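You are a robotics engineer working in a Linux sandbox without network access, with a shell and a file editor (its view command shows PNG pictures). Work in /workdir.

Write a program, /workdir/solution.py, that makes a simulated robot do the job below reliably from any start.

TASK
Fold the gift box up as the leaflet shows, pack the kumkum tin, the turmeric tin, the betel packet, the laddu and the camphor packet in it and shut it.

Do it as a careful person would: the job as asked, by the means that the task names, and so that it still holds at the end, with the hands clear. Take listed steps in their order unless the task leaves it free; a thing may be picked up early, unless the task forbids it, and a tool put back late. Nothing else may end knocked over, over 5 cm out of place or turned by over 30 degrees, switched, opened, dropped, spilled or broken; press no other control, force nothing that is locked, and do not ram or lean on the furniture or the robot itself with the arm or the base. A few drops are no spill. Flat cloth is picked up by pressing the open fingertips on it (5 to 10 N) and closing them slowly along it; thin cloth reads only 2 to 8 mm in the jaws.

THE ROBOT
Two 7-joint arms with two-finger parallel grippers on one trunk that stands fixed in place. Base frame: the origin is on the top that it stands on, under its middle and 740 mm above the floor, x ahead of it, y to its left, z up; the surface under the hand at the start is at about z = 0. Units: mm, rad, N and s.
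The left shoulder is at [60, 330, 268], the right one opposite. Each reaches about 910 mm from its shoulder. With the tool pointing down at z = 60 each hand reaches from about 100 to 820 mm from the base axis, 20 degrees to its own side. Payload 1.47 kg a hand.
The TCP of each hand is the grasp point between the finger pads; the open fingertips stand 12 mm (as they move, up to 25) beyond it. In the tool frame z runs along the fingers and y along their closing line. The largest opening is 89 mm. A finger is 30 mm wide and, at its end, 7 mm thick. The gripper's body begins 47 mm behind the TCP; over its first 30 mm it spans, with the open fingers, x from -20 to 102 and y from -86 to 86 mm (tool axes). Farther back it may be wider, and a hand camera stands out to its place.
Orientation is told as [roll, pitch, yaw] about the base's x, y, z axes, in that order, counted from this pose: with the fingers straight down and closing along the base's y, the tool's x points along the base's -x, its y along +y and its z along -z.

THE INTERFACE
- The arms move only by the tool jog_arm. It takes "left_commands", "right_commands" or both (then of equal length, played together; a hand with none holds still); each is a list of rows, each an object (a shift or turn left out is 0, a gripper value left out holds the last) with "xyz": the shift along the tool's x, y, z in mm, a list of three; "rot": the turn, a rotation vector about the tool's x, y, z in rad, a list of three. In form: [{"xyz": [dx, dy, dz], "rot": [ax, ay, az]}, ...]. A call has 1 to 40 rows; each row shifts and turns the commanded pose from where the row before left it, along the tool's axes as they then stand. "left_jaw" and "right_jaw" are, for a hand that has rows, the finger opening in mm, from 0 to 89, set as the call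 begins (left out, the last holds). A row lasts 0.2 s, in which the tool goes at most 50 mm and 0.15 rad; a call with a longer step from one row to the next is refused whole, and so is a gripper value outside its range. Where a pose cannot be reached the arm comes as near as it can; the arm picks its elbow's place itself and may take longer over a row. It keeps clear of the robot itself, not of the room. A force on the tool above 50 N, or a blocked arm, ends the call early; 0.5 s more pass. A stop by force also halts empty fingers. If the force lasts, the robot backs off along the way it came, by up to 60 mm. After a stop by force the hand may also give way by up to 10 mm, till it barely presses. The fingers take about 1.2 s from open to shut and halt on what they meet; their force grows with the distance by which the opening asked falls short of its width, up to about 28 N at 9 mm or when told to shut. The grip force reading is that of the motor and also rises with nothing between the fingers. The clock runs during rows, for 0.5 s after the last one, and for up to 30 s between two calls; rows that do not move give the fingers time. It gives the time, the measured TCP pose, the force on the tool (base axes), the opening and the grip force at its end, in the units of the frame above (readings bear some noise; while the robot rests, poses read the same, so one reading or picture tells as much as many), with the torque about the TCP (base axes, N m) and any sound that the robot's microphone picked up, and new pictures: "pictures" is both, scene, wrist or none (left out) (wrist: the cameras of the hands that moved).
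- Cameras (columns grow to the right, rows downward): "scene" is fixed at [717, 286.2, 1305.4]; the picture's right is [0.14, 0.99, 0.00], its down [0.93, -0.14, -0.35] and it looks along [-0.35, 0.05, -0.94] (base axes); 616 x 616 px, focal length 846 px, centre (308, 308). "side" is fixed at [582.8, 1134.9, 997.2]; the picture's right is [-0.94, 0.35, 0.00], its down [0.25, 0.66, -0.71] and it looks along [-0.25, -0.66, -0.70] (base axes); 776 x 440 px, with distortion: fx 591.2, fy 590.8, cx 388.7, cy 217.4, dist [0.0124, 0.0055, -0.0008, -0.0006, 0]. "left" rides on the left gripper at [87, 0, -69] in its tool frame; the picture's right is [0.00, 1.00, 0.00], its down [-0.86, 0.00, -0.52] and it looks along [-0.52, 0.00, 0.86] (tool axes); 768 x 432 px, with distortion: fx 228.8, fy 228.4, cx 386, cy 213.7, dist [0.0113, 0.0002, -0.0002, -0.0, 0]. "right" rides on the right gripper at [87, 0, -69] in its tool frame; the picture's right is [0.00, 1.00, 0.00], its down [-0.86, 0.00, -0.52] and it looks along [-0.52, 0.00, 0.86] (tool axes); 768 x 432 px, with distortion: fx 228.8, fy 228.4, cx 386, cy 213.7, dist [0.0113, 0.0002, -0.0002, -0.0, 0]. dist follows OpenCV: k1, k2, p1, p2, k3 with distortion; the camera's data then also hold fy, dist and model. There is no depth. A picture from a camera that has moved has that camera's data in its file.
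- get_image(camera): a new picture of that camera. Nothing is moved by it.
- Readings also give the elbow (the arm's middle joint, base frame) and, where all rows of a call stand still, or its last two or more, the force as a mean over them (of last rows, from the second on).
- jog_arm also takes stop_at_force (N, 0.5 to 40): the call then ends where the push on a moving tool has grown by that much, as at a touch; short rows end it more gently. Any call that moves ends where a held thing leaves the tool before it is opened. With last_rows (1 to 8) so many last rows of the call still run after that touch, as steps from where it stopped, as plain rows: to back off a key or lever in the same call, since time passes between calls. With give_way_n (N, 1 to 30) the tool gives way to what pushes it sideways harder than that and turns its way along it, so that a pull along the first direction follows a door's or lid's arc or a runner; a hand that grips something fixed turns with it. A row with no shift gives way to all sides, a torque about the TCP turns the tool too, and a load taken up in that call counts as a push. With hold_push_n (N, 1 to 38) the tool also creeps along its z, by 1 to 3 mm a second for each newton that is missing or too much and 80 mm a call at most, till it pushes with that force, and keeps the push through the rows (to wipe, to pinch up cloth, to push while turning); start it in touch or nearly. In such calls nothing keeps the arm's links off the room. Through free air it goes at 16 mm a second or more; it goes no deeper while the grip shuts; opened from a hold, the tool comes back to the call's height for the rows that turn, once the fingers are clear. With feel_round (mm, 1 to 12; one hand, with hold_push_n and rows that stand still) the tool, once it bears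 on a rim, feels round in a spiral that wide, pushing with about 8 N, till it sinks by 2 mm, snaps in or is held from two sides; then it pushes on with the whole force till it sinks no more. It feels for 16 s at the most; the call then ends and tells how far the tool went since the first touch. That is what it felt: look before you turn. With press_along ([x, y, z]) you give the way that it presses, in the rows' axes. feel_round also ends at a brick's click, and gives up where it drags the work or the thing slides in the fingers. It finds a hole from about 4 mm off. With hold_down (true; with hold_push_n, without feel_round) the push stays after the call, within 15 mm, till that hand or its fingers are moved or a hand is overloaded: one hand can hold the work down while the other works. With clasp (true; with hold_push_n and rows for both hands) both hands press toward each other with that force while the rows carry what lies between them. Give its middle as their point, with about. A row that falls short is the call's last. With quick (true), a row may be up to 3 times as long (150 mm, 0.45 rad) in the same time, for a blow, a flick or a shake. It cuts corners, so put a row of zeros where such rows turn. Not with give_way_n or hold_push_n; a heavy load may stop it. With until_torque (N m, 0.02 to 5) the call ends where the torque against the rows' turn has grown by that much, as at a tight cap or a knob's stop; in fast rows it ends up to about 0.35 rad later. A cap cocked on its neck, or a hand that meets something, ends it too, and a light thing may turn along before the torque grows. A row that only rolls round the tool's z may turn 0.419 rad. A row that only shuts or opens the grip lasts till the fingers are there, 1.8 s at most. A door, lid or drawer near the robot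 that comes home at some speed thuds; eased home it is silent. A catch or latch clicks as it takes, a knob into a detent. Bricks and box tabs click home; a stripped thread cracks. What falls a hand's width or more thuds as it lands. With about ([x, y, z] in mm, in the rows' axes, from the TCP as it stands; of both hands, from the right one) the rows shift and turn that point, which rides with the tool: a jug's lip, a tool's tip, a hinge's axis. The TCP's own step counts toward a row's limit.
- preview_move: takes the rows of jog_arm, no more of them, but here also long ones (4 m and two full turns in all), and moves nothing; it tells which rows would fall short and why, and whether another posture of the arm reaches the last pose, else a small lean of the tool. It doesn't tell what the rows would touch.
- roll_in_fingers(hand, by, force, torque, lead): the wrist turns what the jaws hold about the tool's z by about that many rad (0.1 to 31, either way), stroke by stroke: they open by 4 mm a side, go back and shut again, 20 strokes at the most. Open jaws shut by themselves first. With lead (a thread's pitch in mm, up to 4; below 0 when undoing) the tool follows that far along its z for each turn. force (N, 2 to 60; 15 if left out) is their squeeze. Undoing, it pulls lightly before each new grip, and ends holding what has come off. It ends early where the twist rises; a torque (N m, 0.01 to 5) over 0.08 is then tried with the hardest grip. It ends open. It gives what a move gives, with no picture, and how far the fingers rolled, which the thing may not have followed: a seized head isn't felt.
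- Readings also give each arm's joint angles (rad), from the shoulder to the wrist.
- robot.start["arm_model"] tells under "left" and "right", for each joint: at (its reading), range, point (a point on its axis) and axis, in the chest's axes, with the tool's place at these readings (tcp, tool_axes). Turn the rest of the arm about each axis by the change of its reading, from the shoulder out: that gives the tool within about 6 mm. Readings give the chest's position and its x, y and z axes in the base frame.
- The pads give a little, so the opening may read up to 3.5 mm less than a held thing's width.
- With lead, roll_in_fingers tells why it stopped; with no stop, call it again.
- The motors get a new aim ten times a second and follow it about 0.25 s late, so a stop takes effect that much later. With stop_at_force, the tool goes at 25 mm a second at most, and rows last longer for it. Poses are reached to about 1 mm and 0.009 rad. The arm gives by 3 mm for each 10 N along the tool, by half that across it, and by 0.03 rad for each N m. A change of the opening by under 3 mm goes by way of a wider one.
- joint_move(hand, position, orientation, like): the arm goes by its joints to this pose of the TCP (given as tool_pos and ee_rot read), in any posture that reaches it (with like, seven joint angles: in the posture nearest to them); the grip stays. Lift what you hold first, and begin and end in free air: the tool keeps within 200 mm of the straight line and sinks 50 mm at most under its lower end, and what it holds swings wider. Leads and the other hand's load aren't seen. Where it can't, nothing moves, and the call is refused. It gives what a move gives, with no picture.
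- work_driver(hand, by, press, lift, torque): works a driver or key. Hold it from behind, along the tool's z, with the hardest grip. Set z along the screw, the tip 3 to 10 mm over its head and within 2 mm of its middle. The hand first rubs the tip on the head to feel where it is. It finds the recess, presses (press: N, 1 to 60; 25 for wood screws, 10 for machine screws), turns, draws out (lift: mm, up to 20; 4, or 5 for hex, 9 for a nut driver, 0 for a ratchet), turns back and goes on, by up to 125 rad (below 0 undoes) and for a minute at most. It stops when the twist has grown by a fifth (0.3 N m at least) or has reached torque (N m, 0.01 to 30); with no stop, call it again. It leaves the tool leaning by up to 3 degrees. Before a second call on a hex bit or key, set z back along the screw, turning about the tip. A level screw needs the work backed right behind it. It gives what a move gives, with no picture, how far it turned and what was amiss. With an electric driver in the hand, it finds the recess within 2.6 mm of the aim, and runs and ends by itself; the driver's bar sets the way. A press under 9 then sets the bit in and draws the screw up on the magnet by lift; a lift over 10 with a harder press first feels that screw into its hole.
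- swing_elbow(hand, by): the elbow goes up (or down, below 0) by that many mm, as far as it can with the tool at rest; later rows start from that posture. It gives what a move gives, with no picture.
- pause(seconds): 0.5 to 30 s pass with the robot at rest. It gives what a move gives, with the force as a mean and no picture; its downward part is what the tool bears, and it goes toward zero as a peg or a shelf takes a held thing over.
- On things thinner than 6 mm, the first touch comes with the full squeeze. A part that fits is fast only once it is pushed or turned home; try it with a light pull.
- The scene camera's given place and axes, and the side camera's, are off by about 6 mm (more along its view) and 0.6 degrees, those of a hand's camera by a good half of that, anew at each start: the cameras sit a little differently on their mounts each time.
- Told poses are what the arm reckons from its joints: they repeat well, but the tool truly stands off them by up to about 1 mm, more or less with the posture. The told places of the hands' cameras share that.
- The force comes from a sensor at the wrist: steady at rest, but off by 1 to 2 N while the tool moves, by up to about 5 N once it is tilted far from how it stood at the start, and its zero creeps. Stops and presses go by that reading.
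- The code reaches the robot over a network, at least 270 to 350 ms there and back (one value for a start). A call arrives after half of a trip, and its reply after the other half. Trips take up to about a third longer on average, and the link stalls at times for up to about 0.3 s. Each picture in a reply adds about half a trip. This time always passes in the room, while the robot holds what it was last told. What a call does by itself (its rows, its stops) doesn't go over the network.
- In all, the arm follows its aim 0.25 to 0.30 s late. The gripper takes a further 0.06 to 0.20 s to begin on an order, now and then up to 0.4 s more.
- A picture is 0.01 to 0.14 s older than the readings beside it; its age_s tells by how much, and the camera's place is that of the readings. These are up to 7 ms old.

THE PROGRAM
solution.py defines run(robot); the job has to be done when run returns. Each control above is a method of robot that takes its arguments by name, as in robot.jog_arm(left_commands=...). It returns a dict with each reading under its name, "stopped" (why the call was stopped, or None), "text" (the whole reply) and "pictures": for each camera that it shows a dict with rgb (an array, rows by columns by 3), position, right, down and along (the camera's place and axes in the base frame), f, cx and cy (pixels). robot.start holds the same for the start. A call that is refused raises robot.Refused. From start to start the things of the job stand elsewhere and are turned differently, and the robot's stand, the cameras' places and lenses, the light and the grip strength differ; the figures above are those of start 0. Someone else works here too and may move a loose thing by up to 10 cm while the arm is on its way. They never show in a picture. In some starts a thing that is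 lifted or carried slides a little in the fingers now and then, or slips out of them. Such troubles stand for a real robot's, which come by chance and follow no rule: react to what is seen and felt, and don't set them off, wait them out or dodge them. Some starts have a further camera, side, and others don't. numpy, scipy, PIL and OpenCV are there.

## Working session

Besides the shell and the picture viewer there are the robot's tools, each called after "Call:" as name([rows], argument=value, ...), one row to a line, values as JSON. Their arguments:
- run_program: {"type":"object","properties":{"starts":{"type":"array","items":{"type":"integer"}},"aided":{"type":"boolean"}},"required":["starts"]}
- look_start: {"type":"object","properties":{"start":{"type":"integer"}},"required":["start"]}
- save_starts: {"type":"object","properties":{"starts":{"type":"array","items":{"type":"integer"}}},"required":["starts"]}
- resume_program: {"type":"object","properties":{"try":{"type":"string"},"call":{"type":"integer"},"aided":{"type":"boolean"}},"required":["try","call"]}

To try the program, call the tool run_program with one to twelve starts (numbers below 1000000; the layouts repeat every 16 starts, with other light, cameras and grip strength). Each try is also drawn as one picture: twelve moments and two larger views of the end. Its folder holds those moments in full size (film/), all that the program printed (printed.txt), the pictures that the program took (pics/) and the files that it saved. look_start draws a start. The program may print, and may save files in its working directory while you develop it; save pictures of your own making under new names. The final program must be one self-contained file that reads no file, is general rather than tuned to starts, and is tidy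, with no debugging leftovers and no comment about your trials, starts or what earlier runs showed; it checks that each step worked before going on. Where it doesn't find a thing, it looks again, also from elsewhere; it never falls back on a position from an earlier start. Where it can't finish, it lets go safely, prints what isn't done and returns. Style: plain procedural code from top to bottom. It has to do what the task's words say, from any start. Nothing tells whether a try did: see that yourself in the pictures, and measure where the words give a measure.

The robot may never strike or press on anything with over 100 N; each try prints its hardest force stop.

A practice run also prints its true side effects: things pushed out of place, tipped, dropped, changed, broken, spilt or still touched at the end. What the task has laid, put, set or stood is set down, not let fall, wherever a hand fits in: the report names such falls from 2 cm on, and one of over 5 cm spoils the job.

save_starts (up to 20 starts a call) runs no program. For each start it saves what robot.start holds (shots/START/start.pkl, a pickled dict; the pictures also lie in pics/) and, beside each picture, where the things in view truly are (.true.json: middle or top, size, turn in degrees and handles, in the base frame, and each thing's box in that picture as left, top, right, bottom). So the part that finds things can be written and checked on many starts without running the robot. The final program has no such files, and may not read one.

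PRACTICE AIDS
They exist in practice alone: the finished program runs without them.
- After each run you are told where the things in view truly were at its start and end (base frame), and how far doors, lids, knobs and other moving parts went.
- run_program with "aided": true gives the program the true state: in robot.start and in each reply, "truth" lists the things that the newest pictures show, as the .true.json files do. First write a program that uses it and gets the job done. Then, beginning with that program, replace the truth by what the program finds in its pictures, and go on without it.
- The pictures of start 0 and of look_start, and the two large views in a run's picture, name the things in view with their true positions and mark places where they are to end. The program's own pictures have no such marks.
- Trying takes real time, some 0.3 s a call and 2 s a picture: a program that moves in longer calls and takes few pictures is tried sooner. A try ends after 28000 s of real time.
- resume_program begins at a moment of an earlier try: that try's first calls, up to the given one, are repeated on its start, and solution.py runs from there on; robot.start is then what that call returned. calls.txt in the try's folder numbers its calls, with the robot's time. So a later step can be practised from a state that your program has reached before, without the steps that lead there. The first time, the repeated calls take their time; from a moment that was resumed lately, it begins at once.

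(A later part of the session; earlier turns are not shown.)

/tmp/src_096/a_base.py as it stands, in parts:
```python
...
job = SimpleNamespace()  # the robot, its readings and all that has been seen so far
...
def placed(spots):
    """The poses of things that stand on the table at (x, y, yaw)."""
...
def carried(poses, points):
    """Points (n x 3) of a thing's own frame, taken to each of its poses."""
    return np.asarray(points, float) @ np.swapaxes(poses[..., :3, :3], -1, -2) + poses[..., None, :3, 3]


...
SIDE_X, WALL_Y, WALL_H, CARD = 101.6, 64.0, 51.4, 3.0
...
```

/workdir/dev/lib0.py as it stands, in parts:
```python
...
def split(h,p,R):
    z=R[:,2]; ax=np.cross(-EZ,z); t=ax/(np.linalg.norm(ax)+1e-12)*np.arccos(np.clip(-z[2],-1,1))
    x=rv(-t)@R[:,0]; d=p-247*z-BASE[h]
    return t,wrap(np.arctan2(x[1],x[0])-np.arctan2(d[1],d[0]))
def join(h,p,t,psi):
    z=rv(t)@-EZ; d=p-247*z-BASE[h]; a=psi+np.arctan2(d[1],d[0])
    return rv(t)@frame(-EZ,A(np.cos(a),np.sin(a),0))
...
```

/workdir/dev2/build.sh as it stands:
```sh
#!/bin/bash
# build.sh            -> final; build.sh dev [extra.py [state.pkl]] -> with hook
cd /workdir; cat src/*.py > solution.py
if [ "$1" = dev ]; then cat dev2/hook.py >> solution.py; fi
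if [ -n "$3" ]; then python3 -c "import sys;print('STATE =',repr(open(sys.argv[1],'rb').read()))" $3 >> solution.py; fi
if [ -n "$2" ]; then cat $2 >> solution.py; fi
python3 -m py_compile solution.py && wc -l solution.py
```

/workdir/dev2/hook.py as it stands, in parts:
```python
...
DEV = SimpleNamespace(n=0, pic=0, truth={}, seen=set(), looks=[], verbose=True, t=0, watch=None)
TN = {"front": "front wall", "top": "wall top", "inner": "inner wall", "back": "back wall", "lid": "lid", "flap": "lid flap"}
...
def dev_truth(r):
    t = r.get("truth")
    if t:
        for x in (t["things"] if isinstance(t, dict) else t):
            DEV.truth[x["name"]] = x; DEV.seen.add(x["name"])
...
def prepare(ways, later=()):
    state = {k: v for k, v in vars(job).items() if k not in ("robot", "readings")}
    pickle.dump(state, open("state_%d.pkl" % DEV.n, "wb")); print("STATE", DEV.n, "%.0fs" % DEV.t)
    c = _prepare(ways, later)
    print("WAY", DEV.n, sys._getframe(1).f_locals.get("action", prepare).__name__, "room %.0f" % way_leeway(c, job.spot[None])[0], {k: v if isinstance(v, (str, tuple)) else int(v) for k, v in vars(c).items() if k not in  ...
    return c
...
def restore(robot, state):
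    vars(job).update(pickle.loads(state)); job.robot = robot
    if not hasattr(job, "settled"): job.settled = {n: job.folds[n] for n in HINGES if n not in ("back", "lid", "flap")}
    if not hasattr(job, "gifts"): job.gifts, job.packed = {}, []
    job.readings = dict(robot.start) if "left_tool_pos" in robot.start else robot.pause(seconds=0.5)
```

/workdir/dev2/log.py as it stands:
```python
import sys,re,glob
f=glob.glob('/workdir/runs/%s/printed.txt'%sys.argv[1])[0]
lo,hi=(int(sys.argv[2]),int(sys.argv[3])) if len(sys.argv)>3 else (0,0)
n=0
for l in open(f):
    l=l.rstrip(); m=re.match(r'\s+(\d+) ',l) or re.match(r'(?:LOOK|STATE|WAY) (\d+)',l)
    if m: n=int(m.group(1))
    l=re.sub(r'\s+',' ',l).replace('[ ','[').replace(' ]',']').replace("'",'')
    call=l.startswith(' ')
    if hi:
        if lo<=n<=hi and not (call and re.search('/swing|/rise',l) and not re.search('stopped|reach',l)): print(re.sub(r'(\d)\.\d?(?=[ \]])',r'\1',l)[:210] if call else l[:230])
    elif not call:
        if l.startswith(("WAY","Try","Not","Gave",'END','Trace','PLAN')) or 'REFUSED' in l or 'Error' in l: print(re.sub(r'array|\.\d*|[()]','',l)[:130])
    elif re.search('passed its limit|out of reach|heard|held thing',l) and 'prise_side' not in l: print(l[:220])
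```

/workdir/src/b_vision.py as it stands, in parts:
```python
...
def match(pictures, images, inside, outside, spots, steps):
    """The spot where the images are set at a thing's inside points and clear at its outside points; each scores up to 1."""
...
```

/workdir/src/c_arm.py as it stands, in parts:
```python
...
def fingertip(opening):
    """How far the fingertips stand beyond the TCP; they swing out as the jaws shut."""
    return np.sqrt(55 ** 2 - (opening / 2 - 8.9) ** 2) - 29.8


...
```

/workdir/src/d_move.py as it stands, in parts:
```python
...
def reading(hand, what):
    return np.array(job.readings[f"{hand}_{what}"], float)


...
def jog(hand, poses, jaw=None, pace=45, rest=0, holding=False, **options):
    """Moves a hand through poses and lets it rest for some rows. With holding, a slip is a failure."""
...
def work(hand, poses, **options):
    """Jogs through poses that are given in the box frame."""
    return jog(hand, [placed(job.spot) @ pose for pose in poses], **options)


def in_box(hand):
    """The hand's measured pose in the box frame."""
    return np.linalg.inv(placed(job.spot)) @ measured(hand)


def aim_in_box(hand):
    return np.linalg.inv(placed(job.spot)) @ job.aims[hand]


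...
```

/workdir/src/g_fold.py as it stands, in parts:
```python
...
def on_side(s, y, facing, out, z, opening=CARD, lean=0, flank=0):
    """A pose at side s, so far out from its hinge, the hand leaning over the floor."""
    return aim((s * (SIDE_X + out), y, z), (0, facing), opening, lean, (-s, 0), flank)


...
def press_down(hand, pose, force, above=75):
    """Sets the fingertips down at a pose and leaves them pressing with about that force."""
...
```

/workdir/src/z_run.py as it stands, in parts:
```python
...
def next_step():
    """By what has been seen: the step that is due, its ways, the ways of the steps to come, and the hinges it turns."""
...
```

```bash
cd /workdir; python3 dev2/log.py 099_start15 18 62 | cut -c1-170; echo; python3 dev2/log.py 099_start15 159 221 | cut -c1-170 | grep -v "press_down\|touch_down"
```

```text
LOOK 18 [s, r] [254.8 -213.5 112.1] err [-0.6 2.6 0.1] share 0.86 hits 164 cpu 0.3
WAY 18 lift_side room 33 {hand: right, dislike: 0, s: 1, y: 0, facing: -1}
 19 44s r lift_side/prise_side tip [115 -3 121] F [-0 0 0] w 88 g 0.1
 20 45s r prise_side/press_down tip [113 0 6] F [-0 -0 0] w 88 g 0.0
 21 47s r press_down/touch_down tip [112 0 1] F [-0 0 0] w 88 g 0 stopped in row 6 (right hand): the force on the tool changed
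 22 48s r prise_side/press_down tip [114 -0 1] F [0 5 14] w 89 g 0.9
 23 50s r lift_side/prise_side tip [115 -1 1] F [3 7 22] w 77 g 14.9
 24 54s r lift_side/prise_side tip [113 -3 4] F [3 -1 6] w 74 g 6.6
 25 56s r lift_side/prise_side tip [110 -1 5] F [-1 0 4] w 83 g 3 stopped in row 2 (right hand): the held thing left the tool;
 26 60s r lift_side/prise_side tip [110 -0 8] F [0 -0 1] w 69 g 0.1
 27 62s r lift_side/prise_side tip [112 0 34] F [0 -0 -0] w 88 g 0.0
LOOK 29 [s, r] [252.9 -209.1 112.2] err [-1.1 2.8 -0.8] share 0.80 hits 123 cpu 0.8
 30 65s r lift_side/prise_side tip [108 -0 34] F [-0 -0 0] w 88 g 0.0
 31 66s r prise_side/press_down tip [112 -0 5] F [-0 0 -0] w 88 g 0.1
 32 68s r press_down/touch_down tip [112 -0 1] F [-0 0 0] w 88 g 0 stopped in row 5 (right hand): the force on the tool changed
 33 69s r prise_side/press_down tip [114 -0 1] F [-0 3 14] w 89 g 0.9
 34 72s r lift_side/prise_side tip [116 -1 1] F [6 6 19] w 76 g 12.6
 35 76s r lift_side/prise_side tip [113 -1 3] F [2 -0 7] w 75 g 6.2
 36 80s r lift_side/prise_side tip [109 1 8] F [-0 0 2] w 69 g 0.7
 37 82s r lift_side/prise_side tip [111 0 34] F [0 0 -0] w 88 g 0.0
LOOK 39 [s, r] [252. -208.5 112.5] err [-0.6 2.4 -0.5] share 0.82 hits 125 cpu 0.9
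 40 85s r lift_side/prise_side tip [111 -0 34] F [-0 0 -0] w 88 g 0.0
 41 86s r prise_side/press_down tip [112 0 6] F [0 0 0] w 88 g 0.0
 42 88s r press_down/touch_down tip [111 0 2] F [0 -0 0] w 88 g 0 stopped in row 6 (right hand): the force on the tool changed
 43 90s r prise_side/press_down tip [113 0 1] F [-0 6 17] w 89 g 2.0
 44 92s r lift_side/prise_side tip [116 -1 1] F [3 7 22] w 77 g 14.0
 45 96s r lift_side/prise_side tip [114 -3 5] F [3 -0 9] w 75 g 8.7
 46 97s r lift_side/prise_side tip [111 -0 1] F [0 1 2] w 70 g 0 stopped in row 1 (right hand): the held thing left the tool;
 47 102s r lift_side/prise_side tip [110 -0 7] F [1 0 2] w 69 g 0.1
 48 103s r lift_side/prise_side tip [112 0 35] F [0 0 -0] w 88 g 0.0
LOOK 50 [s, r] [252.7 -210.4 112.1] err [-0.4 2.6 0.1] share 0.82 hits 125 cpu 0.8
 51 107s r lift_side/gather_side tip [115 1 27] F [0 0 0] w 62 g 0.1
 52 108s r gather_side/press_down tip [127 -0 8] F [0 -0 0] w 62 g 0.1
 53 110s r press_down/touch_down tip [127 -0 3] F [0 0 0] w 62 g 0 stopped in row 7 (right hand): the force on the tool changed
 54 112s r gather_side/press_down tip [126 -0 2] F [-2 2 9] w 64 g 3.8
 55 113s r lift_side/gather_side tip [130 -2 2] F [-1 0 11] w 0 g 13.6
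 56 115s r lift_side/gather_side tip [131 0 3] F [0 0 0] w 0 g 21 stopped in row 3 (right hand): the held thing left the tool;
 57 116s r lift_side/gather_side tip [140 -0 16] F [0 0 0] w 0 g 21.7
 58 119s r lift_side/let_go tip [140 0 28] F [0 -0 0] w 88 g 0.0
LOOK 61 [s, r] [252.2 -207.8 112.6] err [-1. 2.3 -0.4] share 0.89 hits 172 cpu 0.4
 62 122s r lift_side/prise_side tip [137 -0 122] F [0 -0 -0] w 88 g 0.1

LOOK 159 [s, r] [254.9 -220.2 113.8] err [-0.3 2.4 -0.2] share 0.86 hits 166 cpu 0.4
WAY 159 lift_side room 47 {hand: right, dislike: 5, s: 1, y: -25, facing: -1}
 160 294s r lift_side/prise_side tip [113 -24 122] F [-0 0 0] w 88 g 0.0
 164 301s r lift_side/prise_side tip [115 -27 1] F [3 7 22] w 76 g 14.3
 165 305s r lift_side/prise_side tip [113 -28 6] F [5 0 12] w 76 g 12.5
 166 306s r lift_side/prise_side tip [111 -25 2] F [0 0 2] w 69 g 0 stopped in row 5 (right hand): the held thing left the tool;
 167 311s r lift_side/prise_side tip [110 -24 6] F [0 -0 2] w 69 g 0.1
 168 313s r lift_side/prise_side tip [112 -25 34] F [-0 0 0] w 88 g 0.1
LOOK 170 [s, r] [259.3 -234.3 113.2] err [-0.2 3. 0.2] share 0.83 hits 131 cpu 0.7 s+=7/6
 171 315s r lift_side/prise_side tip [127 -25 34] F [-0 0 0] w 88 g 0.1
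 175 322s r lift_side/prise_side tip [116 -27 1] F [5 7 22] w 77 g 15.9
 176 326s r lift_side/prise_side tip [113 -28 6] F [5 0 12] w 76 g 11.9
 177 328s r lift_side/prise_side tip [111 -25 2] F [0 0 3] w 70 g 0 stopped in row 5 (right hand): the held thing left the tool;
 178 332s r lift_side/prise_side tip [110 -25 6] F [-0 0 3] w 70 g 0.4
 179 334s r lift_side/prise_side tip [112 -25 33] F [-0 -0 0] w 88 g 0.1
LOOK 181 [s, r] [263.5 -248.2 112.] err [-0.2 2.8 0.] share 0.85 hits 126 cpu 0.4 s+=8/6
 182 337s r lift_side/prise_side tip [126 -24 33] F [-0 -0 0] w 88 g 0.0
 186 343s r lift_side/prise_side tip [117 -27 1] F [5 7 23] w 76 g 13.6
 187 347s r lift_side/prise_side tip [114 -28 6] F [4 -0 10] w 76 g 9.8
 188 354s r lift_side/prise_side tip [111 -25 2] F [0 0 2] w 69 g 0 stopped in row 4 (right hand): the held thing left the tool;
 189 358s r lift_side/prise_side tip [110 -25 7] F [-1 0 3] w 69 g 0.5
 190 360s r lift_side/prise_side tip [112 -24 34] F [-0 0 -0] w 88 g 0.1
LOOK 192 [s, r] [266. -252.5 112.2] err [-0.6 2.4 0.2] share 0.81 hits 119 cpu 0.8 s+=9/6
 193 363s r lift_side/gather_side tip [117 -24 26] F [-0 0 0] w 62 g 0.1
 197 370s r lift_side/gather_side tip [132 -28 5] F [6 2 17] w 29 g 23.4
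 198 373s r lift_side/gather_side tip [139 -25 16] F [0 0 3] w 10 g 25.8
 199 376s r do_steps/lift_side tip [120 -24 40] F [-0 0 0] w 0 g 11 stopped in row 9 (right hand): the held thing left the tool;
 200 377s r do_steps/lift_side tip [120 -24 40] F [-0 0 0] w 0 g 22.6
 201 380s r do_steps/lift_side tip [116 -24 44] F [-0 -0 0] w 69 g 0.0
 202 382s r do_steps/lift_side tip [126 -24 115] F [-0 0 0] w 69 g 0.1
LOOK 204 [s, r] [268.4 -259.3 111.5] err [-0.2 2.9 -0.5] share 0.84 hits 171 cpu 3.6 s+=27/27
STATE 204 382s
LOOK 207 [s, r] [268.5 -259.3 111.4] err [-0.2 2.8 -0.6] share 0.84 hits 162 cpu 0.8 s+=26/27
WAY 207 lift_side room 39 {hand: right, dislike: 5, s: 1, y: -25, facing: -1}
 208 391s r lift_side/gather_side tip [113 -25 113] F [0 0 0] w 63 g 0.1
 212 398s r lift_side/gather_side tip [130 -26 6] F [2 5 21] w 34 g 23.9
 213 400s r lift_side/gather_side tip [138 -25 19] F [-4 1 10] w 18 g 22.3
 214 403s r do_steps/lift_side tip [121 -24 34] F [-0 -0 0] w 3 g 11.0
 215 405s r do_steps/lift_side tip [118 -24 39] F [-0 0 0] w 69 g 0.1
 216 408s r do_steps/lift_side tip [125 -24 115] F [0 0 0] w 69 g 0.1
LOOK 218 [s, r] [262. -248.7 110.2] err [-0.9 2.5 -0.8] share 0.85 hits 160 cpu 1.0 s+=67/66
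STATE 218 408s
LOOK 221 [s, r] [262.1 -248.6 110.2] err [-0.8 2.3 -0.8] share 0.87 hits 162 cpu 0.4 s+=68/66
WAY 221 crease_side room 27 {hand: right, dislike: 0, s: 1, facing: -1}
```

```bash
cd /workdir; cat > /tmp/pr.py <<'E'
import re,sys,glob
for d in sys.argv[1:]:
  for f in sorted(glob.glob('/workdir/runs/%s*/printed.txt'%d)):
    print('==',f.split('/')[-2]); cur=[]; way=''; ang={}
    for l in open(f):
        if l.startswith('WAY') and 'lift_side' in l: way=re.sub(r"['{} ]|dislike': \d+,|hand|facing",'',l.split('room')[1]).strip(); s='s+' if "'s': 1" in l else 's-'; print(' way',way)
        m=re.match(r'\s+(\d+) \d+s (\w) (\S+) tip \[(.*?)\] F \[(.*?)\] w (\S+) g (\S+)',l)
        if m and ('prise_side' in m[3] or 'gather_side' in m[3]):
            t=list(map(float,m[4].split())); F=list(map(float,m[5].split())); w=float(m[6]); g=float(m[7])
            if 'press_down' in m[3] and F[2]>5: cur=['%s %s z%.1f F%.0f'%(m[1],m[3][0],t[2],F[2])]
            elif cur and 'press_down' not in m[3] and t[2]<25: cur.append('(%.0f,%.1f F%.0f,%.0f w%.0f g%.0f%s)'%(abs(t[0]),t[2],F[0]*(1 if t[0]>0 else -1),F[2],w,g,'!' if 'held' in l else ''))
        if l.startswith('LOOK') and cur:
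            a=re.search(re.escape(s)+r'=(\S+)',l); e=re.search(r'err \[(.*?)\]',l)
            print('   ',' '.join(cur),'->',a[1] if a else 0, 'e',re.sub(' +',' ',e[1]) if e else ''); cur=[]
E
python3 /tmp/pr.py 099_start13 099_start2 099_start11 099_start0 | cut -c1-200; python3 /tmp/pr.py 099_start15 | tail -22 | cut -c1-200
```

```text
== 099_start13
 way 34:left,s:1,y:0,:-1
    14 p z1.3 F15 (115,1.5 F5,19 w78 g14) (112,6.2 F6,14 w78 g13) (111,0.6 F0,2 w67 g0!) (111,7.5 F0,3 w70 g0) -> 3/0 e -1.1 2.8 -0.5
    25 p z1.5 F19 (116,1.4 F7,22 w77 g16) (112,7.5 F2,20 w79 g17) (111,5.0 F0,3 w70 g0!) (110,7.4 F0,3 w70 g0) -> 6/4 e -0.5 2.2 -0.2
    36 p z1.3 F16 (116,1.7 F5,20 w77 g16) (112,7.4 F6,20 w78 g19) (111,4.9 F1,3 w70 g0!) (110,7.3 F0,3 w70 g1) -> 9/6 e -0.4 2.6 -0.6
    47 g z2.1 F10 (132,5.2 F7,16 w32 g24) (140,16.1 F0,4 w12 g24) -> 33/31 e -1.4 2.3 -0.1
 way 40:right,s:-1,y:0,:1
    69 p z1.9 F12 (112,1.5 F9,18 w76 g15) (109,8.2 F4,11 w76 g10) (106,7.3 F0,2 w66 g0!) (109,8.5 F-1,3 w70 g1) -> 0 e -0.4 1.8 -0.1
    80 p z1.9 F13 (112,1.6 F8,17 w77 g13) (109,8.4 F4,12 w76 g10) (106,7.5 F1,2 w66 g0!) (109,8.1 F-0,3 w70 g1) -> 0 e -0.6 2.2 -0. 
    91 p z1.7 F13 (113,1.5 F9,18 w77 g15) (109,8.8 F3,12 w75 g10) (109,11.0 F1,2 w69 g0!) (108,8.1 F-2,4 w70 g2) -> 5/8 e -1. 2.2 0.4
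    104 g z0.9 F10 (127,3.9 F7,18 w37 g24) (139,17.0 F1,4 w12 g24) -> 39/32 e -2.8 2.2 -0. 
 way 45:right,s:-1,y:0,:1
    120 g z1.0 F10 (126,5.7 F6,22 w35 g26) (136,21.3 F-2,8 w3 g25) -> 75/70 e -1.4 2.2 -0.2
 way 18:left,s:1,y:0,:-1
    159 g z1.8 F10 (130,5.2 F2,22 w37 g27) (139,18.6 F-5,11 w18 g24) -> 66/66 e -1.8 2.1 0.1
== 099_start2
 way 9:left,s:1,y:0,:1
    65 p z1.6 F15 (116,1.5 F-1,19 w77 g11) (115,8.8 F2,15 w78 g13) (110,5.5 F0,2 w69 g0!) (109,5.8 F0,3 w70 g1) -> 5/5 e  0.3 1.7 -0.6
    77 p z1.3 F14 (117,1.6 F-1,18 w77 g12) (116,8.7 F2,15 w78 g12) (110,10.9 F1,2 w84 g0!) (110,6.1 F-0,4 w71 g0) -> 9/9 e -0.2 1.1 -0.8
    89 p z1.5 F15 (118,1.5 F1,18 w78 g13) (115,9.0 F3,15 w78 g12) (111,7.3 F2,2 w70 g0!) (110,6.7 F-0,4 w71 g1) -> 12/12 e 0.7 1.8 0. 
    101 g z2.6 F10 (136,6.7 F3,16 w34 g21) (140,17.9 F-2,7 w17 g24) -> 37/35 e  0.3 1.6 -0.4
 way 27:right,s:1,y:25,:1
    118 g z1.1 F9 (123,2.9 F-5,12 w3 g25) (140,15.2 F0,0 w3 g25) -> 66/65 e -1.3 0.9 -0.4
 way 46:right,s:-1,y:-25,:-1
    166 p z1.7 F16 (115,1.6 F9,20 w78 g16) (110,8.0 F4,18 w78 g15) (111,5.1 F1,2 w69 g0!) (110,7.9 F0,3 w70 g0) -> 0 e -1. 1.4 -0.5
    177 p z1.8 F17 (114,1.7 F7,22 w78 g16) (111,8.4 F5,17 w78 g15) (109,6.3 F1,3 w69 g0!) (110,8.4 F0,3 w70 g0) -> 5/5 e -1.2 1.5 -0.5
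    188 p z1.7 F17 (114,1.6 F5,26 w78 g17) (111,8.3 F4,16 w78 g14) (109,11.9 F0,3 w84 g0!) (110,7.8 F-0,3 w70 g1) -> 8/8 e -0.9 1.7 -0.3
    199 g z2.5 F8 (130,5.9 F8,19 w30 g28) (138,16.9 F-2,5 w13 g28) -> 33/35 e  0.6 2. -0.8
 way 42:right,s:-1,y:-25,:-1
    214 g z2.2 F10 (128,3.2 F-3,10 w3 g25) (139,15.2 F0,1 w3 g25) -> 65/66 e  1.1 -2.2 0.4
== 099_start11
 way 10:left,s:-1,y:0,:1
    25 p z1.2 F14 (118,1.4 F4,15 w77 g15) (116,8.6 F5,16 w77 g14) (111,0.8 F0,2 w69 g0!) (110,7.8 F-0,3 w70 g0) -> 0 e 0.5 2.1 0.5
    36 p z1.2 F16 (118,1.3 F2,23 w78 g15) (115,7.6 F3,21 w79 g18) (111,3.6 F-0,3 w70 g1!) (111,8.1 F0,2 w70 g0) -> 5/6 e  0.4 2.3 -0.3
    47 p z1.0 F20 (118,1.3 F2,25 w77 g17) (116,7.3 F3,23 w80 g21) (112,3.1 F1,2 w70 g0!) (110,6.4 F-1,4 w70 g1) -> 8/7 e 0.5 2.7 0.5
    58 g z1.8 F13 (136,4.7 F5,16 w34 g24) (140,15.7 F-0,3 w12 g28) -> 38/32 e -0.6 1.4 -0.3
 way 20:left,s:-1,y:-25,:1
    73 g z2.5 F9 (131,5.5 F-4,18 w36 g24) (138,18.6 F-6,13 w17 g28) -> 69/66 e 0.8 1.9 0.2
 way 17:right,s:1,y:-25,:-1
    172 p z1.5 F14 (118,2.1 F-0,17 w76 g11) (117,9.1 F3,13 w76 g11) (109,7.1 F-2,2 w78 g3!) (111,5.0 F-0,3 w71 g0) -> 5/4 e -0.1 2.1 0.6
    184 p z2.0 F13 (118,2.1 F2,15 w76 g12) (116,9.2 F4,13 w76 g12) (109,11.1 F-0,3 w84 g0!) (109,6.2 F-2,4 w70 g1) -> 7/8 e 0.4 1.6 0.8
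    196 p z2.1 F13 (117,1.9 F3,15 w76 g12) (115,9.1 F4,12 w76 g11) (110,4.7 F0,2 w70 g0!) (110,6.6 F0,3 w70 g0) -> 10/10 e -0.6 1.7 0.6
    208 g z3.0 F9 (136,7.6 F6,13 w26 g27) (140,17.1 F-0,4 w12 g28) -> 34/34 e -0.5 0. 0.1
 way 21:right,s:1,y:0,:-1
    224 g z2.7 F10 (132,7.9 F-3,18 w33 g25) (140,21.4 F-4,12 w3 g15) -> 72/70 e -1. 0.1 -0.3
== 099_start0
 way 4:right,s:-1,y:25,:-1
    26 p z1.4 F13 (117,2.0 F2,13 w76 g10) (115,9.0 F3,12 w77 g10) (110,6.3 F1,2 w70 g0!) (108,4.5 F-1,4 w70 g1) -> 7/7 e 3.9 1.8 0.4
    39 p z1.4 F14 (118,1.9 F0,16 w76 g10) (115,9.0 F2,13 w76 g10) (111,6.8 F1,2 w70 g0!) (109,2.9 F-2,4 w70 g1) -> 12/11 e 4.7 1.9 0.6
    51 p z1.3 F12 (117,1.9 F2,13 w76 g10) (115,8.8 F2,12 w76 g10) (110,6.7 F1,3 w70 g1) -> 14/13 e 5. 1.3 0. 
    62 g z2.5 F9 (137,8.9 F6,14 w28 g22) (139,18.3 F-2,6 w15 g24) -> 41/34 e  2.4 2.3 -0.2
 way -1:right,s:-1,y:25,:-1
    91 g z2.8 F9 (132,9.0 F-4,18 w30 g23) (140,18.9 F-2,5 w3 g8) -> 67/65 e 5.1 2. 0.5
 way 22:left,s:1,y:0,:-1
    144 p z1.3 F17 (115,1.2 F6,21 w78 g16) (112,4.8 F4,8 w76 g8) (111,2.1 F0,2 w70 g0!) (110,7.1 F-0,3 w70 g0) -> 0 e -2. -0. -0.4
    155 p z1.2 F16 (116,1.4 F6,21 w79 g16) (113,6.2 F5,13 w78 g13) (110,2.2 F0,2 w71 g1!) (110,7.5 F0,2 w71 g0) -> 0 e -1.7 0.3 0.4
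    166 p z1.3 F17 (116,1.1 F8,22 w78 g14) (112,7.1 F5,18 w79 g17) (111,3.7 F1,2 w70 g0!) (111,7.1 F-1,4 w70 g0) -> 0 e -1.9 1.2 0.3
    177 g z1.8 F10 (130,2.6 F-0,10 w0 g22) (133,5.4 F-0,-0 w0 g18!) (140,15.7 F-0,0 w0 g18) -> 0 e -0.7 -0.8 -0.6
    188 p z1.3 F17 (116,1.2 F6,21 w79 g16) (113,6.1 F6,14 w78 g14) (111,1.6 F0,3 w70 g0!) (111,7.1 F0,2 w70 g0) -> 0 e -1.5 -0.2 -0. 
    199 p z1.2 F16 (115,1.4 F6,23 w78 g15) (112,7.8 F2,19 w79 g16) (111,4.2 F1,2 w69 g0!) (110,7.4 F0,2 w70 g0) -> 4/3 e -1.4 0.4 -0.1
    210 p z1.2 F17 (115,1.3 F6,22 w79 g16) (111,7.6 F3,19 w80 g17) (111,5.1 F0,2 w69 g0!) (111,7.2 F-0,3 w69 g0) -> 4/3 e -2. 0.2 0.3
    221 g z2.0 F10 (130,2.5 F-1,10 w0 g16) (134,6.2 F-1,-0 w0 g20!) (140,16.2 F-1,-0 w0 g20) -> 5/3 e -1.2 -0.6 -0.3
    232 p z1.4 F15 (115,1.3 F6,22 w79 g16) (111,7.4 F4,21 w80 g19) (111,3.7 F0,2 w69 g0!) (111,7.2 F-0,2 w70 g1) -> 6/6 e -1.2 0.4 0.1
    243 p z1.1 F16 (115,1.4 F7,22 w78 g16) (111,7.5 F3,19 w79 g17) (111,4.8 F0,2 w70 g0!) (110,8.2 F-0,3 w70 g0) -> 8/7 e -2.1 0.5 0.4
    254 p z1.2 F17 (114,1.2 F9,22 w79 g16) (111,7.9 F5,18 w78 g16) (110,5.1 F-0,2 w69 g0!) (110,7.3 F0,2 w69 g0) -> 9/8 e -1.4 0.3 0.6
    265 g z1.8 F10 (131,4.9 F7,18 w32 g25) (140,16.1 F1,4 w11 g25) -> 35/32 e -0.3 -0.5 0.3
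 way 35:right,s:1,y:-25,:1
    281 g z2.8 F10 (132,8.3 F-4,18 w32 g24) (139,21.0 F-4,10 w14 g19) -> 66/66 e -3. -1.2 -0.2
    470 p z1.3 F18 (115,1.3 F2,29 w77 g16) (112,6.7 F6,13 w77 g14) (111,1.1 F0,3 w67 g0!) (111,8.2 F0,2 w70 g0) -> 0 e  0.4 1.9 -0.2
    481 p z1.4 F20 (116,1.5 F7,24 w78 g17) (113,7.2 F6,14 w76 g12) (110,3.2 F-0,3 w70 g0!) (111,7.9 F0,3 w70 g0) -> 0 e  0.1 2. -0.2
    492 p z1.3 F20 (116,1.3 F8,25 w78 g14) (112,7.5 F5,15 w77 g13) (111,3.9 F1,3 w69 g0!) (110,7.6 F0,3 w70 g0) -> 0 e  0.9 1.9 -0. 
    503 g z1.9 F9 (130,2.8 F1,12 w0 g13) (134,6.3 F0,1 w0 g17!) (140,14.9 F0,1 w0 g17) -> 0 e  1.3 0.7 -0.5
 way 12:right,s:-1,y:-25,:-1
    524 p z1.3 F17 (115,1.3 F8,22 w77 g16) (112,6.2 F6,13 w76 g12) (111,2.0 F1,3 w70 g0!) (110,7.4 F0,3 w70 g1) -> 3/3 e  0.4 2.9 -1. 
    535 p z1.5 F16 (114,1.4 F7,22 w78 g16) (112,6.4 F6,12 w76 g12) (110,6.7 F1,2 w84 g0!) (110,7.3 F1,2 w70 g0) -> 3/3 e  0.3 1.6 -0.6
    546 p z1.3 F20 (115,1.1 F6,26 w78 g14) (112,7.3 F5,17 w77 g15) (112,3.2 F1,3 w70 g0!) (110,6.8 F1,3 w70 g0) -> 4/4 e  0.2 2.4 -0.7
    557 g z1.8 F10 (130,2.8 F-3,10 w0 g17) (135,6.4 F0,0 w0 g23!) (140,16.3 F1,0 w0 g22) -> 4/2 e  0.8 2.2 -0.3
    568 p z1.3 F16 (115,1.4 F6,26 w77 g13) (111,7.5 F6,16 w78 g14) (111,5.4 F2,2 w70 g0!) (110,7.7 F0,3 w70 g0) -> 3/3 e  0.9 2.3 -0.7
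    579 p z1.2 F18 (116,1.3 F10,26 w77 g16) (112,6.2 F5,12 w76 g11) (112,3.2 F2,3 w70 g0!) (110,7.6 F1,3 w70 g0) -> 4/5 e  0.4 2.4 -0.6
    590 p z1.3 F17 (116,1.5 F9,25 w78 g18) (111,6.9 F2,15 w76 g13) (111,3.6 F1,3 w70 g0!) (110,7.7 F1,2 w70 g0) -> 5/5 e  0.2 2.1 -0.5
    601 g z2.1 F9 (129,2.8 F1,11 w0 g17) (133,5.4 F1,1 w0 g23!) (141,16.6 F0,1 w0 g22) -> 2/3 e  0.9 2. -0.2
    612 p z1.5 F18 (114,1.3 F10,25 w77 g16) (111,6.7 F6,15 w77 g13) (110,2.5 F1,3 w70 g0!) (111,8.0 F1,3 w70 g0) -> 5/6 e  1. 2.1 -0.1
    623 p z1.2 F19 (114,1.4 F9,22 w78 g17) (111,7.5 F5,16 w77 g14) (111,3.4 F1,3 w70 g0!) (111,8.4 F1,3 w70 g0) -> 6/6 e  0.8 2.4 -0.3
    634 p z1.3 F18 (115,1.4 F7,25 w78 g17) (112,6.8 F6,15 w77 g13) (112,3.6 F1,3 w70 g0!) (111,8.1 F0,3 w70 g0) -> 6/7 e  0.4 2.3 -1. 
    645 g z1.9 F10 (130,2.6 F0,11 w0 g18) (134,4.7 F1,1 w0 g22!) (140,15.4 F0,1 w0 g22) -> 4/4 e 0.9 1.5 0.1
 way 53:left,s:-1,y:0,:-1
    675 p z1.1 F12 (118,1.5 F1,14 w76 g11) (116,8.9 F3,13 w76 g10) (112,5.8 F1,2 w69 g0!) (109,4.6 F0,3 w71 g0) -> 4/10 e 1.6 1.9 0.1
    687 p z1.2 F13 (116,1.3 F1,15 w76 g11) (114,8.6 F1,14 w76 g11) (109,10.8 F1,2 w84 g0!) (109,5.4 F-2,4 w70 g2) -> 6/13 e  1.5 1.5 -0.1
    699 p z1.1 F13 (117,1.5 F0,15 w76 g10) (114,8.1 F1,13 w76 g10) (111,6.8 F-0,3 w74 g1!) (110,5.0 F-1,4 w70 g1) -> 7/13 e  1.2 1.8 -0.3
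    711 g z2.5 F10 (136,8.1 F4,16 w31 g23) (140,18.8 F-1,6 w16 g24) -> 55/52 e  1.7 1.4 -0.2
```

```bash
cd /workdir; ls runs/099_start15/state_* | head -3; cat > /tmp/x1.py <<'E'
def ang(s, hand):
    DEV.n += 1; dev_truth(job.robot.r.get_image(camera=hand)); 
    P = in_box(hand); w = reading(hand, "grip_width"); B = np.linalg.inv(placed(job.spot))
    tips = carried(P, [(0, w / 2, fingertip(w)), (0, -w / 2, fingertip(w))])
    print("      ANG %.1f" % DEV.truth["gift box " + TN["side", s]]["now"], "box", (B @ [*DEV.truth["gift box"]["centre"], 1])[:3], "tips", tips[:, [0, 2]].ravel(), "M", B[:3, :3] @ reading(hand, "moment") * 1000)
def main(robot):
    restore(robot, STATE)
    c = prepare(*next_step()[1:3]); hand = c.hand
    def heel(out, z, opening, lean): return on_side(c.s, c.y, c.facing, out - 33.5, z, opening, lean, opening / 2)
    jog(hand, [], jaw=89, rest=1)
    press_down(hand, heel(0, CARD, 89, -2.2), 15, above=25); ang(c.s, hand)
    level = aim_in_box(hand)[2, 3] - heel(0, 0, 89, -2.2)[2, 3]; print(level)
    work(hand, [heel(2, level, 84, -2.2)], jaw=73, rest=2); ang(c.s, hand)
    for lean in (2, 5, 5, 5, 8, 8, 10, 10, 12, 14, 16):
        work(hand, [heel(5, level - 1 - lean / 10, 79 - lean / 5, lean)], rest=1); ang(c.s, hand)
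E
dev2/build.sh dev /tmp/x1.py runs/099_start15/$(ls runs/099_start15/ | grep state_ | sort -t_ -k2 -n | head -1); ls runs/099_start15/ | grep state_ | sort -t_ -k2 -n | head -3
```

```text
runs/099_start15/state_1018.pkl
runs/099_start15/state_1040.pkl
runs/099_start15/state_1062.pkl
2032 solution.py
state_8.pkl
state_156.pkl
state_204.pkl
```

Call:
resume_program(try="099_start15", call=8, aided=true)

```text
start 15: the program ran to its end; ended at 64 s after 40 calls; force stops 0; side effects: gift box is still touched; picture: runs/100_start15/film.png
truly, at the start (base frame, mm): gift box middle [257.0, -212.0, 2.0], turned 112.0 degrees; kumkum tin middle [233.0, -478.0, 19.0], turned -113.0 degrees; gift box inside top [255.0, -213.0, 3.0], turned 112.0 degrees; turmeric tin middle [222.0, -560.0, 19.0], turned -109.0 degrees; betel packet middle [385.0, -509.0, 19.0], turned -101.0 degrees; laddu middle [302.0, -535.0, 24.0], turned -105.0 degrees; camphor packet middle [370.0, -595.0, 19.0], turned -97.0 degrees; gift box inner wall middle [393.0, -156.0, 2.0], turned to -0.0 degrees (shut 90.0, open 0.0); gift box right front ear middle [291.0, -60.0, 2.0], turned to -0.0 degrees (shut 90.0, open 0.0); gift box wall top middle [366.0, -167.0, 2.0], turned to -0.0 degrees (shut 90.0, open 0.0); gift box front wall middle [340.0, -178.0, 2.0], turned to -0.0 degrees (shut 90.0, open 0.0); gift box right side middle [208.0, -94.0, 2.0], turned to 0.0 degrees (shut 90.0, open 0.0); gift box left front ear middle [388.0, -295.0, 2.0], turned to -0.0 degrees (shut 90.0, open 0.0); gift box right back ear middle [126.0, -129.0, 2.0], turned to 0.0 degrees (shut 90.0, open 0.0); gift box left side middle [305.0, -330.0, 2.0], turned to 0.0 degrees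 (shut 90.0, open 0.0); gift box back wall middle [174.0, -246.0, 2.0], turned to -0.0 degrees (shut 90.0, open 0.0)
truly, at the end (base frame, mm): gift box middle [259.0, -217.0, 2.0], turned 112.0 degrees; kumkum tin middle [233.0, -478.0, 19.0], turned -113.0 degrees; gift box inside top [257.0, -218.0, 3.0], turned 112.0 degrees; turmeric tin middle [222.0, -560.0, 19.0], turned -109.0 degrees; betel packet middle [385.0, -509.0, 19.0], turned -101.0 degrees; laddu middle [302.0, -535.0, 24.0], turned -105.0 degrees; camphor packet middle [370.0, -595.0, 19.0], turned -97.0 degrees; gift box right side middle [211.0, -100.0, 2.0], turned to 0.0 degrees (shut 90.0, open 0.0); gift box right back ear middle [128.0, -134.0, 2.0], turned to 0.0 degrees (shut 90.0, open 0.0); gift box right front ear middle [294.0, -66.0, 2.0], turned to 0.0 degrees (shut 90.0, open 0.0); gift box back wall middle [176.0, -251.0, 2.0], turned to 0.0 degrees (shut 90.0, open 0.0); gift box front wall middle [342.0, -183.0, 2.0], turned to 0.0 degrees (shut 90.0, open 0.0); gift box wall top middle [369.0, -172.0, 2.0], turned to -0.0 degrees (shut 90.0, open 0.0); gift box right lid wing middle [51.0, -177.0, 2.0], turned to 0.0 degrees (shut 90.0, open 0.0); gift box inner wall middle [395.0, -162.0, 2.0], turned to -0.0 degrees (shut 90.0, open 0.0); gift box lid middle [97.0, -283.0, 2.0], turned to -0.0 degrees (shut 90.0, open 0.0)
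truly, parts that move: gift box inner wall turns from 90 (shut) to 0 (open) degrees: -0 at the start, -0 to -0 on the way, -0 at the end; gift box right front ear turns from 90 (shut) to 0 (open) degrees: -0 at the start, -0 to -0 on the way, 0 at the end; gift box wall top turns from 90 (shut) to 0 (open) degrees: -0 at the start, -0 to -0 on the way, -0 at the end; gift box front wall turns from 90 (shut) to 0 (open) degrees: -0 at the start, -0 to 0.2 on the way, 0 at the end; gift box right side turns from 90 (shut) to 0 (open) degrees: 0 at the start, 0 to 10.8 on the way, 0 at the end; gift box left front ear turns from 90 (shut) to 0 (open) degrees: -0 at the start, -0 to -0 on the way, -0 at the end; gift box right back ear turns from 90 (shut) to 0 (open) degrees: 0 at the start, 0 to 0.1 on the way, 0 at the end; gift box left side turns from 90 (shut) to 0 (open) degrees: 0 at the start, 0 to 0 on the way, 0 at the end
8 g 0.2 stopped in row 6 (right hand): the force on the tool changed
  14 40s r main/press_down tip [114.1  -0.1   1.4] F [-0.2  5.1 15.4] w 89.6 g 1.4 
      ANG 0.0 box [ 0.6 -2.2  2. ] tips [ 69.3   3.  158.9  -0.1] M [ 81.4 -65.4  60. ]
-2.2070232669785224
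  16 42s r run/main tip [115.9  -2.1   1.4] F [ 3.   7.5 22.8] w 76.7 g 14.9 
      ANG 0.2 box [ 2.4 -3.   2. ] tips [ 77.6   2.5 154.2   0.2] M [ 155.2 -149.3  140. ]
  18 44s r run/main tip [114.6  -3.7   3.4] F [ 4.6  3.2 15.5] w 75.9 g 12.1 
      ANG 4.7 box [ 0.2 -3.1  2. ] tips [ 76.7   2.5 152.5   4.3] M [166.2 569.3  10. ]
  20 46s r run/main tip [113.9  -3.8   4.8] F [ 4.1  2.4 17.4] w 76.7 g 14.8 
      ANG 8.2 box [ 0.2 -3.1  2. ] tips [ 75.6   2.2 152.1   7.4] M [126.  682.7 -70. ]
  22 48s r run/main tip [113.8  -3.7   4.8] F [ 3.9  2.5 17.3] w 76.7 g 13.9 
      ANG 8.2 box [ 0.2 -3.1  2. ] tips [ 75.5   2.2 152.    7.4] M [ 90.6 675.5 -80. ]
  24 49s r run/main tip [113.7  -3.8   4.8] F [ 3.6  2.3 17.4] w 76.7 g 14.2 
      ANG 8.2 box [ 0.2 -3.1  2. ] tips [ 75.5   2.2 152.    7.4] M [110.9 645.7 -90. ]
  26 51s r run/main tip [114.   -4.    5.2] F [ 5.   1.6 13.1] w 76.7 g 13.0 
      ANG 10.3 box [-1.1 -3.7  2. ] tips [ 76.    0.3 152.1  10.1] M [ 41.  393.5  50. ]
  28 53s r run/main tip [113.8  -4.1   4. ] F [ 3.5 -0.9  8.5] w 75.3 g 8.9 
      ANG 9.1 box [-2.  -3.3  2. ] tips [ 76.5  -1.1 151.1   9.1] M [ 47.7 250.5 -20. ]
  30 55s r run/main tip [111.5  -1.4   2.3] F [0.4 0.9 2.8] w 74.0 g 0.1 stopped in row 2 (right hand): the held thing left the tool;
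  31 56s r run/main tip [111.6  -1.6   2.2] F [-0.9 -0.7  3.7] w 74.5 g 1.0 
      ANG 0.0 box [-4.8 -2.2  2. ] tips [ 74.9  -4.2 148.3   8.6] M [  0.5 107.7   0. ]
  33 58s r run/main tip [111.6  -1.5   2.1] F [-1.2 -0.7  3.8] w 74.5 g 1.0 
      ANG 0.0 box [-4.8 -2.2  2. ] tips [ 74.9  -4.3 148.3   8.5] M [-1.5 76.1 20. ]
  35 60s r run/main tip [110.8  -1.2   3.2] F [ 0.2 -1.3  2.1] w 74.0 g 0.1 
      ANG 0.0 box [-4.8 -2.2  2. ] tips [ 74.6  -4.5 147.   11. ] M [17.1 68.6 40. ]
  37 61s r run/main tip [110.   -0.2   4.1] F [ 0.1 -0.3  2.7] w 74.0 g 0.4 
      ANG 0.0 box [-4.8 -2.2  2. ] tips [ 74.1  -4.9 145.9  13.2] M [ 17.1  68.6 -10. ]
  39 63s r run/main tip [109.8  -0.4   5.5] F [-0.7  0.4  2.9] w 74.5 g 0.5 
      ANG 0.0 box [-4.8 -2.2  2. ] tips [ 74.1  -5.  145.5  16. ] M [  4.   63.1 -10. ]
END gifts [-232.  122.   19.] [-304.  163.   19.] [-318.   -7.   19.] [-311.   79.   24.] [-392.   39.   19.]
END 40 63s
```

```bash
cd /workdir; cat > /tmp/x0.py <<'E'
def ang(s, hand):
    DEV.n += 1; dev_truth(job.robot.r.get_image(camera=hand)); 
    P = in_box(hand); w = reading(hand, "grip_width"); B = np.linalg.inv(placed(job.spot))
    tips = carried(P, [(0, w / 2, fingertip(w)), (0, -w / 2, fingertip(w))])
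    print("      ANG %.1f" % DEV.truth["gift box " + TN["side", s]]["now"], "box", (B @ [*DEV.truth["gift box"]["centre"], 1])[:2], "tips", tips[:, [0, 2]].ravel())
E
cat /tmp/x0.py > /tmp/x1.py; cat >> /tmp/x1.py <<'E'
def main(robot):
    restore(robot, STATE)
    c = prepare(*next_step()[1:3]); hand = c.hand
    def heel(out, z, opening, lean): return on_side(c.s, c.y, c.facing, out - 33.5, z, opening, lean, opening / 2)
    jog(hand, [], jaw=89, rest=1)
    press_down(hand, heel(0, CARD, 89, -2.2), 15, above=25)
    level = aim_in_box(hand)[2, 3] - heel(0, 0, 89, -2.2)[2, 3]; print(level)
    work(hand, [heel(2, level, 84, -2.2)], jaw=73, rest=2); ang(c.s, hand)
    out, level = 5, level - 1
    for lean, jaw in ((2, 73), (6, 73), (10, 69), (14, 69), (18, 65), (22, 65), (26, 61)):
        force = reading(hand, "contact_force") @ placed(job.spot)[:3, :3]
        level += (force[2] - 12) / 5
        out += c.s * force[0] / 4 + 0.5
        print(round(level, 1), round(out, 1))
        work(hand, [heel(out, level, jaw + 5, lean)], jaw=jaw, pace=1, rest=1); ang(c.s, hand)
    work(hand, [heel(2, 10, 89, 16), heel(0, 35, 89, 0)], jaw=89, rest=1); ang(c.s, hand)
E
dev2/build.sh dev /tmp/x1.py runs/099_start15/state_8.pkl
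```

```text
2038 solution.py
```

Call:
resume_program(try="099_start15", call=8, aided=true)

```text
start 15: the program ran to its end; ended at 63 s after 32 calls; force stops 0; side effects: none; picture: runs/101_start15/film.png
truly, at the start (base frame, mm): gift box middle [257.0, -212.0, 2.0], turned 112.0 degrees; kumkum tin middle [233.0, -478.0, 19.0], turned -113.0 degrees; gift box inside top [255.0, -213.0, 3.0], turned 112.0 degrees; turmeric tin middle [222.0, -560.0, 19.0], turned -109.0 degrees; betel packet middle [385.0, -509.0, 19.0], turned -101.0 degrees; laddu middle [302.0, -535.0, 24.0], turned -105.0 degrees; camphor packet middle [370.0, -595.0, 19.0], turned -97.0 degrees; gift box inner wall middle [393.0, -156.0, 2.0], turned to -0.0 degrees (shut 90.0, open 0.0); gift box right front ear middle [291.0, -60.0, 2.0], turned to -0.0 degrees (shut 90.0, open 0.0); gift box wall top middle [366.0, -167.0, 2.0], turned to -0.0 degrees (shut 90.0, open 0.0); gift box front wall middle [340.0, -178.0, 2.0], turned to -0.0 degrees (shut 90.0, open 0.0); gift box right side middle [208.0, -94.0, 2.0], turned to 0.0 degrees (shut 90.0, open 0.0); gift box left front ear middle [388.0, -295.0, 2.0], turned to -0.0 degrees (shut 90.0, open 0.0); gift box right back ear middle [126.0, -129.0, 2.0], turned to 0.0 degrees (shut 90.0, open 0.0); gift box left side middle [305.0, -330.0, 2.0], turned to 0.0 degrees (shut 90.0, open 0.0); gift box back wall middle [174.0, -246.0, 2.0], turned to -0.0 degrees (shut 90.0, open 0.0)
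truly, at the end (base frame, mm): gift box middle [255.0, -205.0, 2.0], turned 112.0 degrees; kumkum tin middle [233.0, -478.0, 19.0], turned -113.0 degrees; gift box inside top [253.0, -205.0, 3.0], turned 112.0 degrees; turmeric tin middle [222.0, -560.0, 19.0], turned -109.0 degrees; betel packet middle [385.0, -509.0, 19.0], turned -101.0 degrees; laddu middle [302.0, -535.0, 24.0], turned -105.0 degrees; camphor packet middle [370.0, -595.0, 19.0], turned -97.0 degrees; gift box right side middle [206.0, -87.0, 3.0], turned to 4.2 degrees (shut 90.0, open 0.0); gift box right back ear middle [124.0, -121.0, 3.0], turned to 0.0 degrees (shut 90.0, open 0.0); gift box right front ear middle [290.0, -53.0, 3.0], turned to 0.0 degrees (shut 90.0, open 0.0); gift box back wall middle [172.0, -239.0, 2.0], turned to 0.0 degrees (shut 90.0, open 0.0); gift box front wall middle [338.0, -171.0, 2.0], turned to 0.0 degrees (shut 90.0, open 0.0); gift box wall top middle [364.0, -160.0, 2.0], turned to -0.0 degrees (shut 90.0, open 0.0); gift box right lid wing middle [47.0, -165.0, 2.0], turned to 0.0 degrees (shut 90.0, open 0.0); gift box inner wall middle [391.0, -149.0, 2.0], turned to -0.0 degrees (shut 90.0, open 0.0); gift box lid middle [93.0, -271.0, 2.0], turned to 0.0 degrees (shut 90.0, open 0.0)
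truly, parts that move: gift box inner wall turns from 90 (shut) to 0 (open) degrees: -0 at the start, -0 to -0 on the way, -0 at the end; gift box right front ear turns from 90 (shut) to 0 (open) degrees: -0 at the start, -0 to -0 on the way, 0 at the end; gift box wall top turns from 90 (shut) to 0 (open) degrees: -0 at the start, -0 to -0 on the way, -0 at the end; gift box front wall turns from 90 (shut) to 0 (open) degrees: -0 at the start, -0 to 0.1 on the way, 0 at the end; gift box right side turns from 90 (shut) to 0 (open) degrees: 0 at the start, 0 to 15.7 on the way, 4.2 at the end; gift box left front ear turns from 90 (shut) to 0 (open) degrees: -0 at the start, -0 to -0 on the way, -0 at the end; gift box right back ear turns from 90 (shut) to 0 (open) degrees: 0 at the start, 0 to 0 on the way, 0 at the end; gift box left side turns from 90 (shut) to 0 (open) degrees: 0 at the start, 0 to 0 on the way, 0 at the end
STATE 0 0s
  1 19s r travel/swing tip [113.9  -0.3 121.7] F [-0.3 -0.2  0. ] w 88.8 g 0.1 
  3 23s r try_camera/swing tip [113.6  -0.  121.8] F [-0.3  0.1  0.2] w 88.8 g 0.1 
  5 28s r try_camera/swing tip [113.5  -0.2 121.6] F [-0.1 -0.1  0.1] w 88.8 g 0.0 
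  7 31s r try_camera/swing tip [113.6  -0.2 121.7] F [-0.4  0.3  0. ] w 88.8 g 0.1 
LOOK 8 ['r', 'r', 'r', 's'] [ 254.9 -213.4  112.1] err [-0.5  2.5  0.1] share 0.91 hits 321 cpu 0.5 
LOOK 10 ['s', 'r'] [ 255.1 -213.4  112.1] err [-0.6  2.3  0.1] share 0.87 hits 170 cpu 0.3 
WAY 10 prepare room 33 {'hand': 'right', 'dislike': 0, 's': 1, 'y': 0, 'facing': -1}
  11 35s r run/main tip [115.3  -3.5 121.6] F [ 0.1 -0.   0.2] w 88.8 g 0.1 
  12 36s r main/press_down tip [112.2   0.1   6.1] F [-0.3 -0.2  0.3] w 88.8 g 0.0 
  13 38s r press_down/touch_down tip [112.5  -0.1   1.8] F [0.  0.1 0.5] w 88.8 g 0.0 stopped in row 6 (right hand): the force on the tool changed
  14 40s r main/press_down tip [113.4  -0.4   1.3] F [-0.2  5.3 15.8] w 89.1 g 0.7 
-2.4070232669785216
  15 42s r run/main tip [116.4  -2.7   1.4] F [ 5.1  4.7 20.1] w 76.4 g 12.6 
      ANG 0.2 box [ 2.4 -3.1] tips [ 78.2   2.6 154.6   0.1]
-1.8 6.8
  17 45s r run/main tip [115.   -3.1   3.7] F [ 1.5 -0.5 11.2] w 75.3 g 8.2 
      ANG 5.2 box [ 0.2 -3.2] tips [ 77.4   2.8 152.6   4.7]
-1.9 7.6
  19 47s r run/main tip [114.4  -3.    5.6] F [-0.9  1.  14.7] w 75.9 g 10.8 
      ANG 9.8 box [ 0.2 -3.2] tips [ 76.6   2.3 152.2   8.9]
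-1.4 7.9
  21 50s r run/main tip [115.2  -3.4   8.5] F [ 4.5  2.2 16.4] w 72.1 g 13.2 
      ANG 15.7 box [ 0.2 -3.2] tips [ 79.6   2.8 150.8  14.2]
-0.5 9.5
  23 52s r run/main tip [113.5  -2.7   8.5] F [-0.4 -1.9  4.6] w 69.1 g 0.7 
      ANG 4.1 box [-0.7 -2.9] tips [ 79.9   0.4 147.1  16.5]
-2.0 9.9
  25 55s r run/main tip [111.5  -0.4   7.7] F [0.2 0.9 2.5] w 65.1 g 0.1 
      ANG 4.1 box [ 5.6 -3.3] tips [ 80.5  -2.2 142.5  17.6]
-3.9 10.5
  27 57s r run/main tip [110.8  -1.1   8.4] F [-1.6  0.5  3.1] w 65.6 g 1.3 
      ANG 4.1 box [ 6.5 -3.7] tips [ 80.3  -3.8 141.2  20.5]
-5.7 10.6
  29 60s r run/main tip [107.8  -0.8   8. ] F [-2.2 -0.2  4.6] w 62.1 g 1.6 
      ANG 4.1 box [ 7.8 -3.1] tips [ 79.7  -5.4 135.8  21.3]
  31 62s r run/main tip [112.1  -0.7  35. ] F [ 0.1  0.1 -0.1] w 88.8 g 0.0 
      ANG 4.2 box [ 7.8 -3.1] tips [ 67.7  35.  156.5  34.9]
END gifts [-245.  123.   19.] [-317.  164.   19.] [-331.   -7.   19.] [-324.   80.   24.] [-405.   39.   19.]
END 32 62s
```

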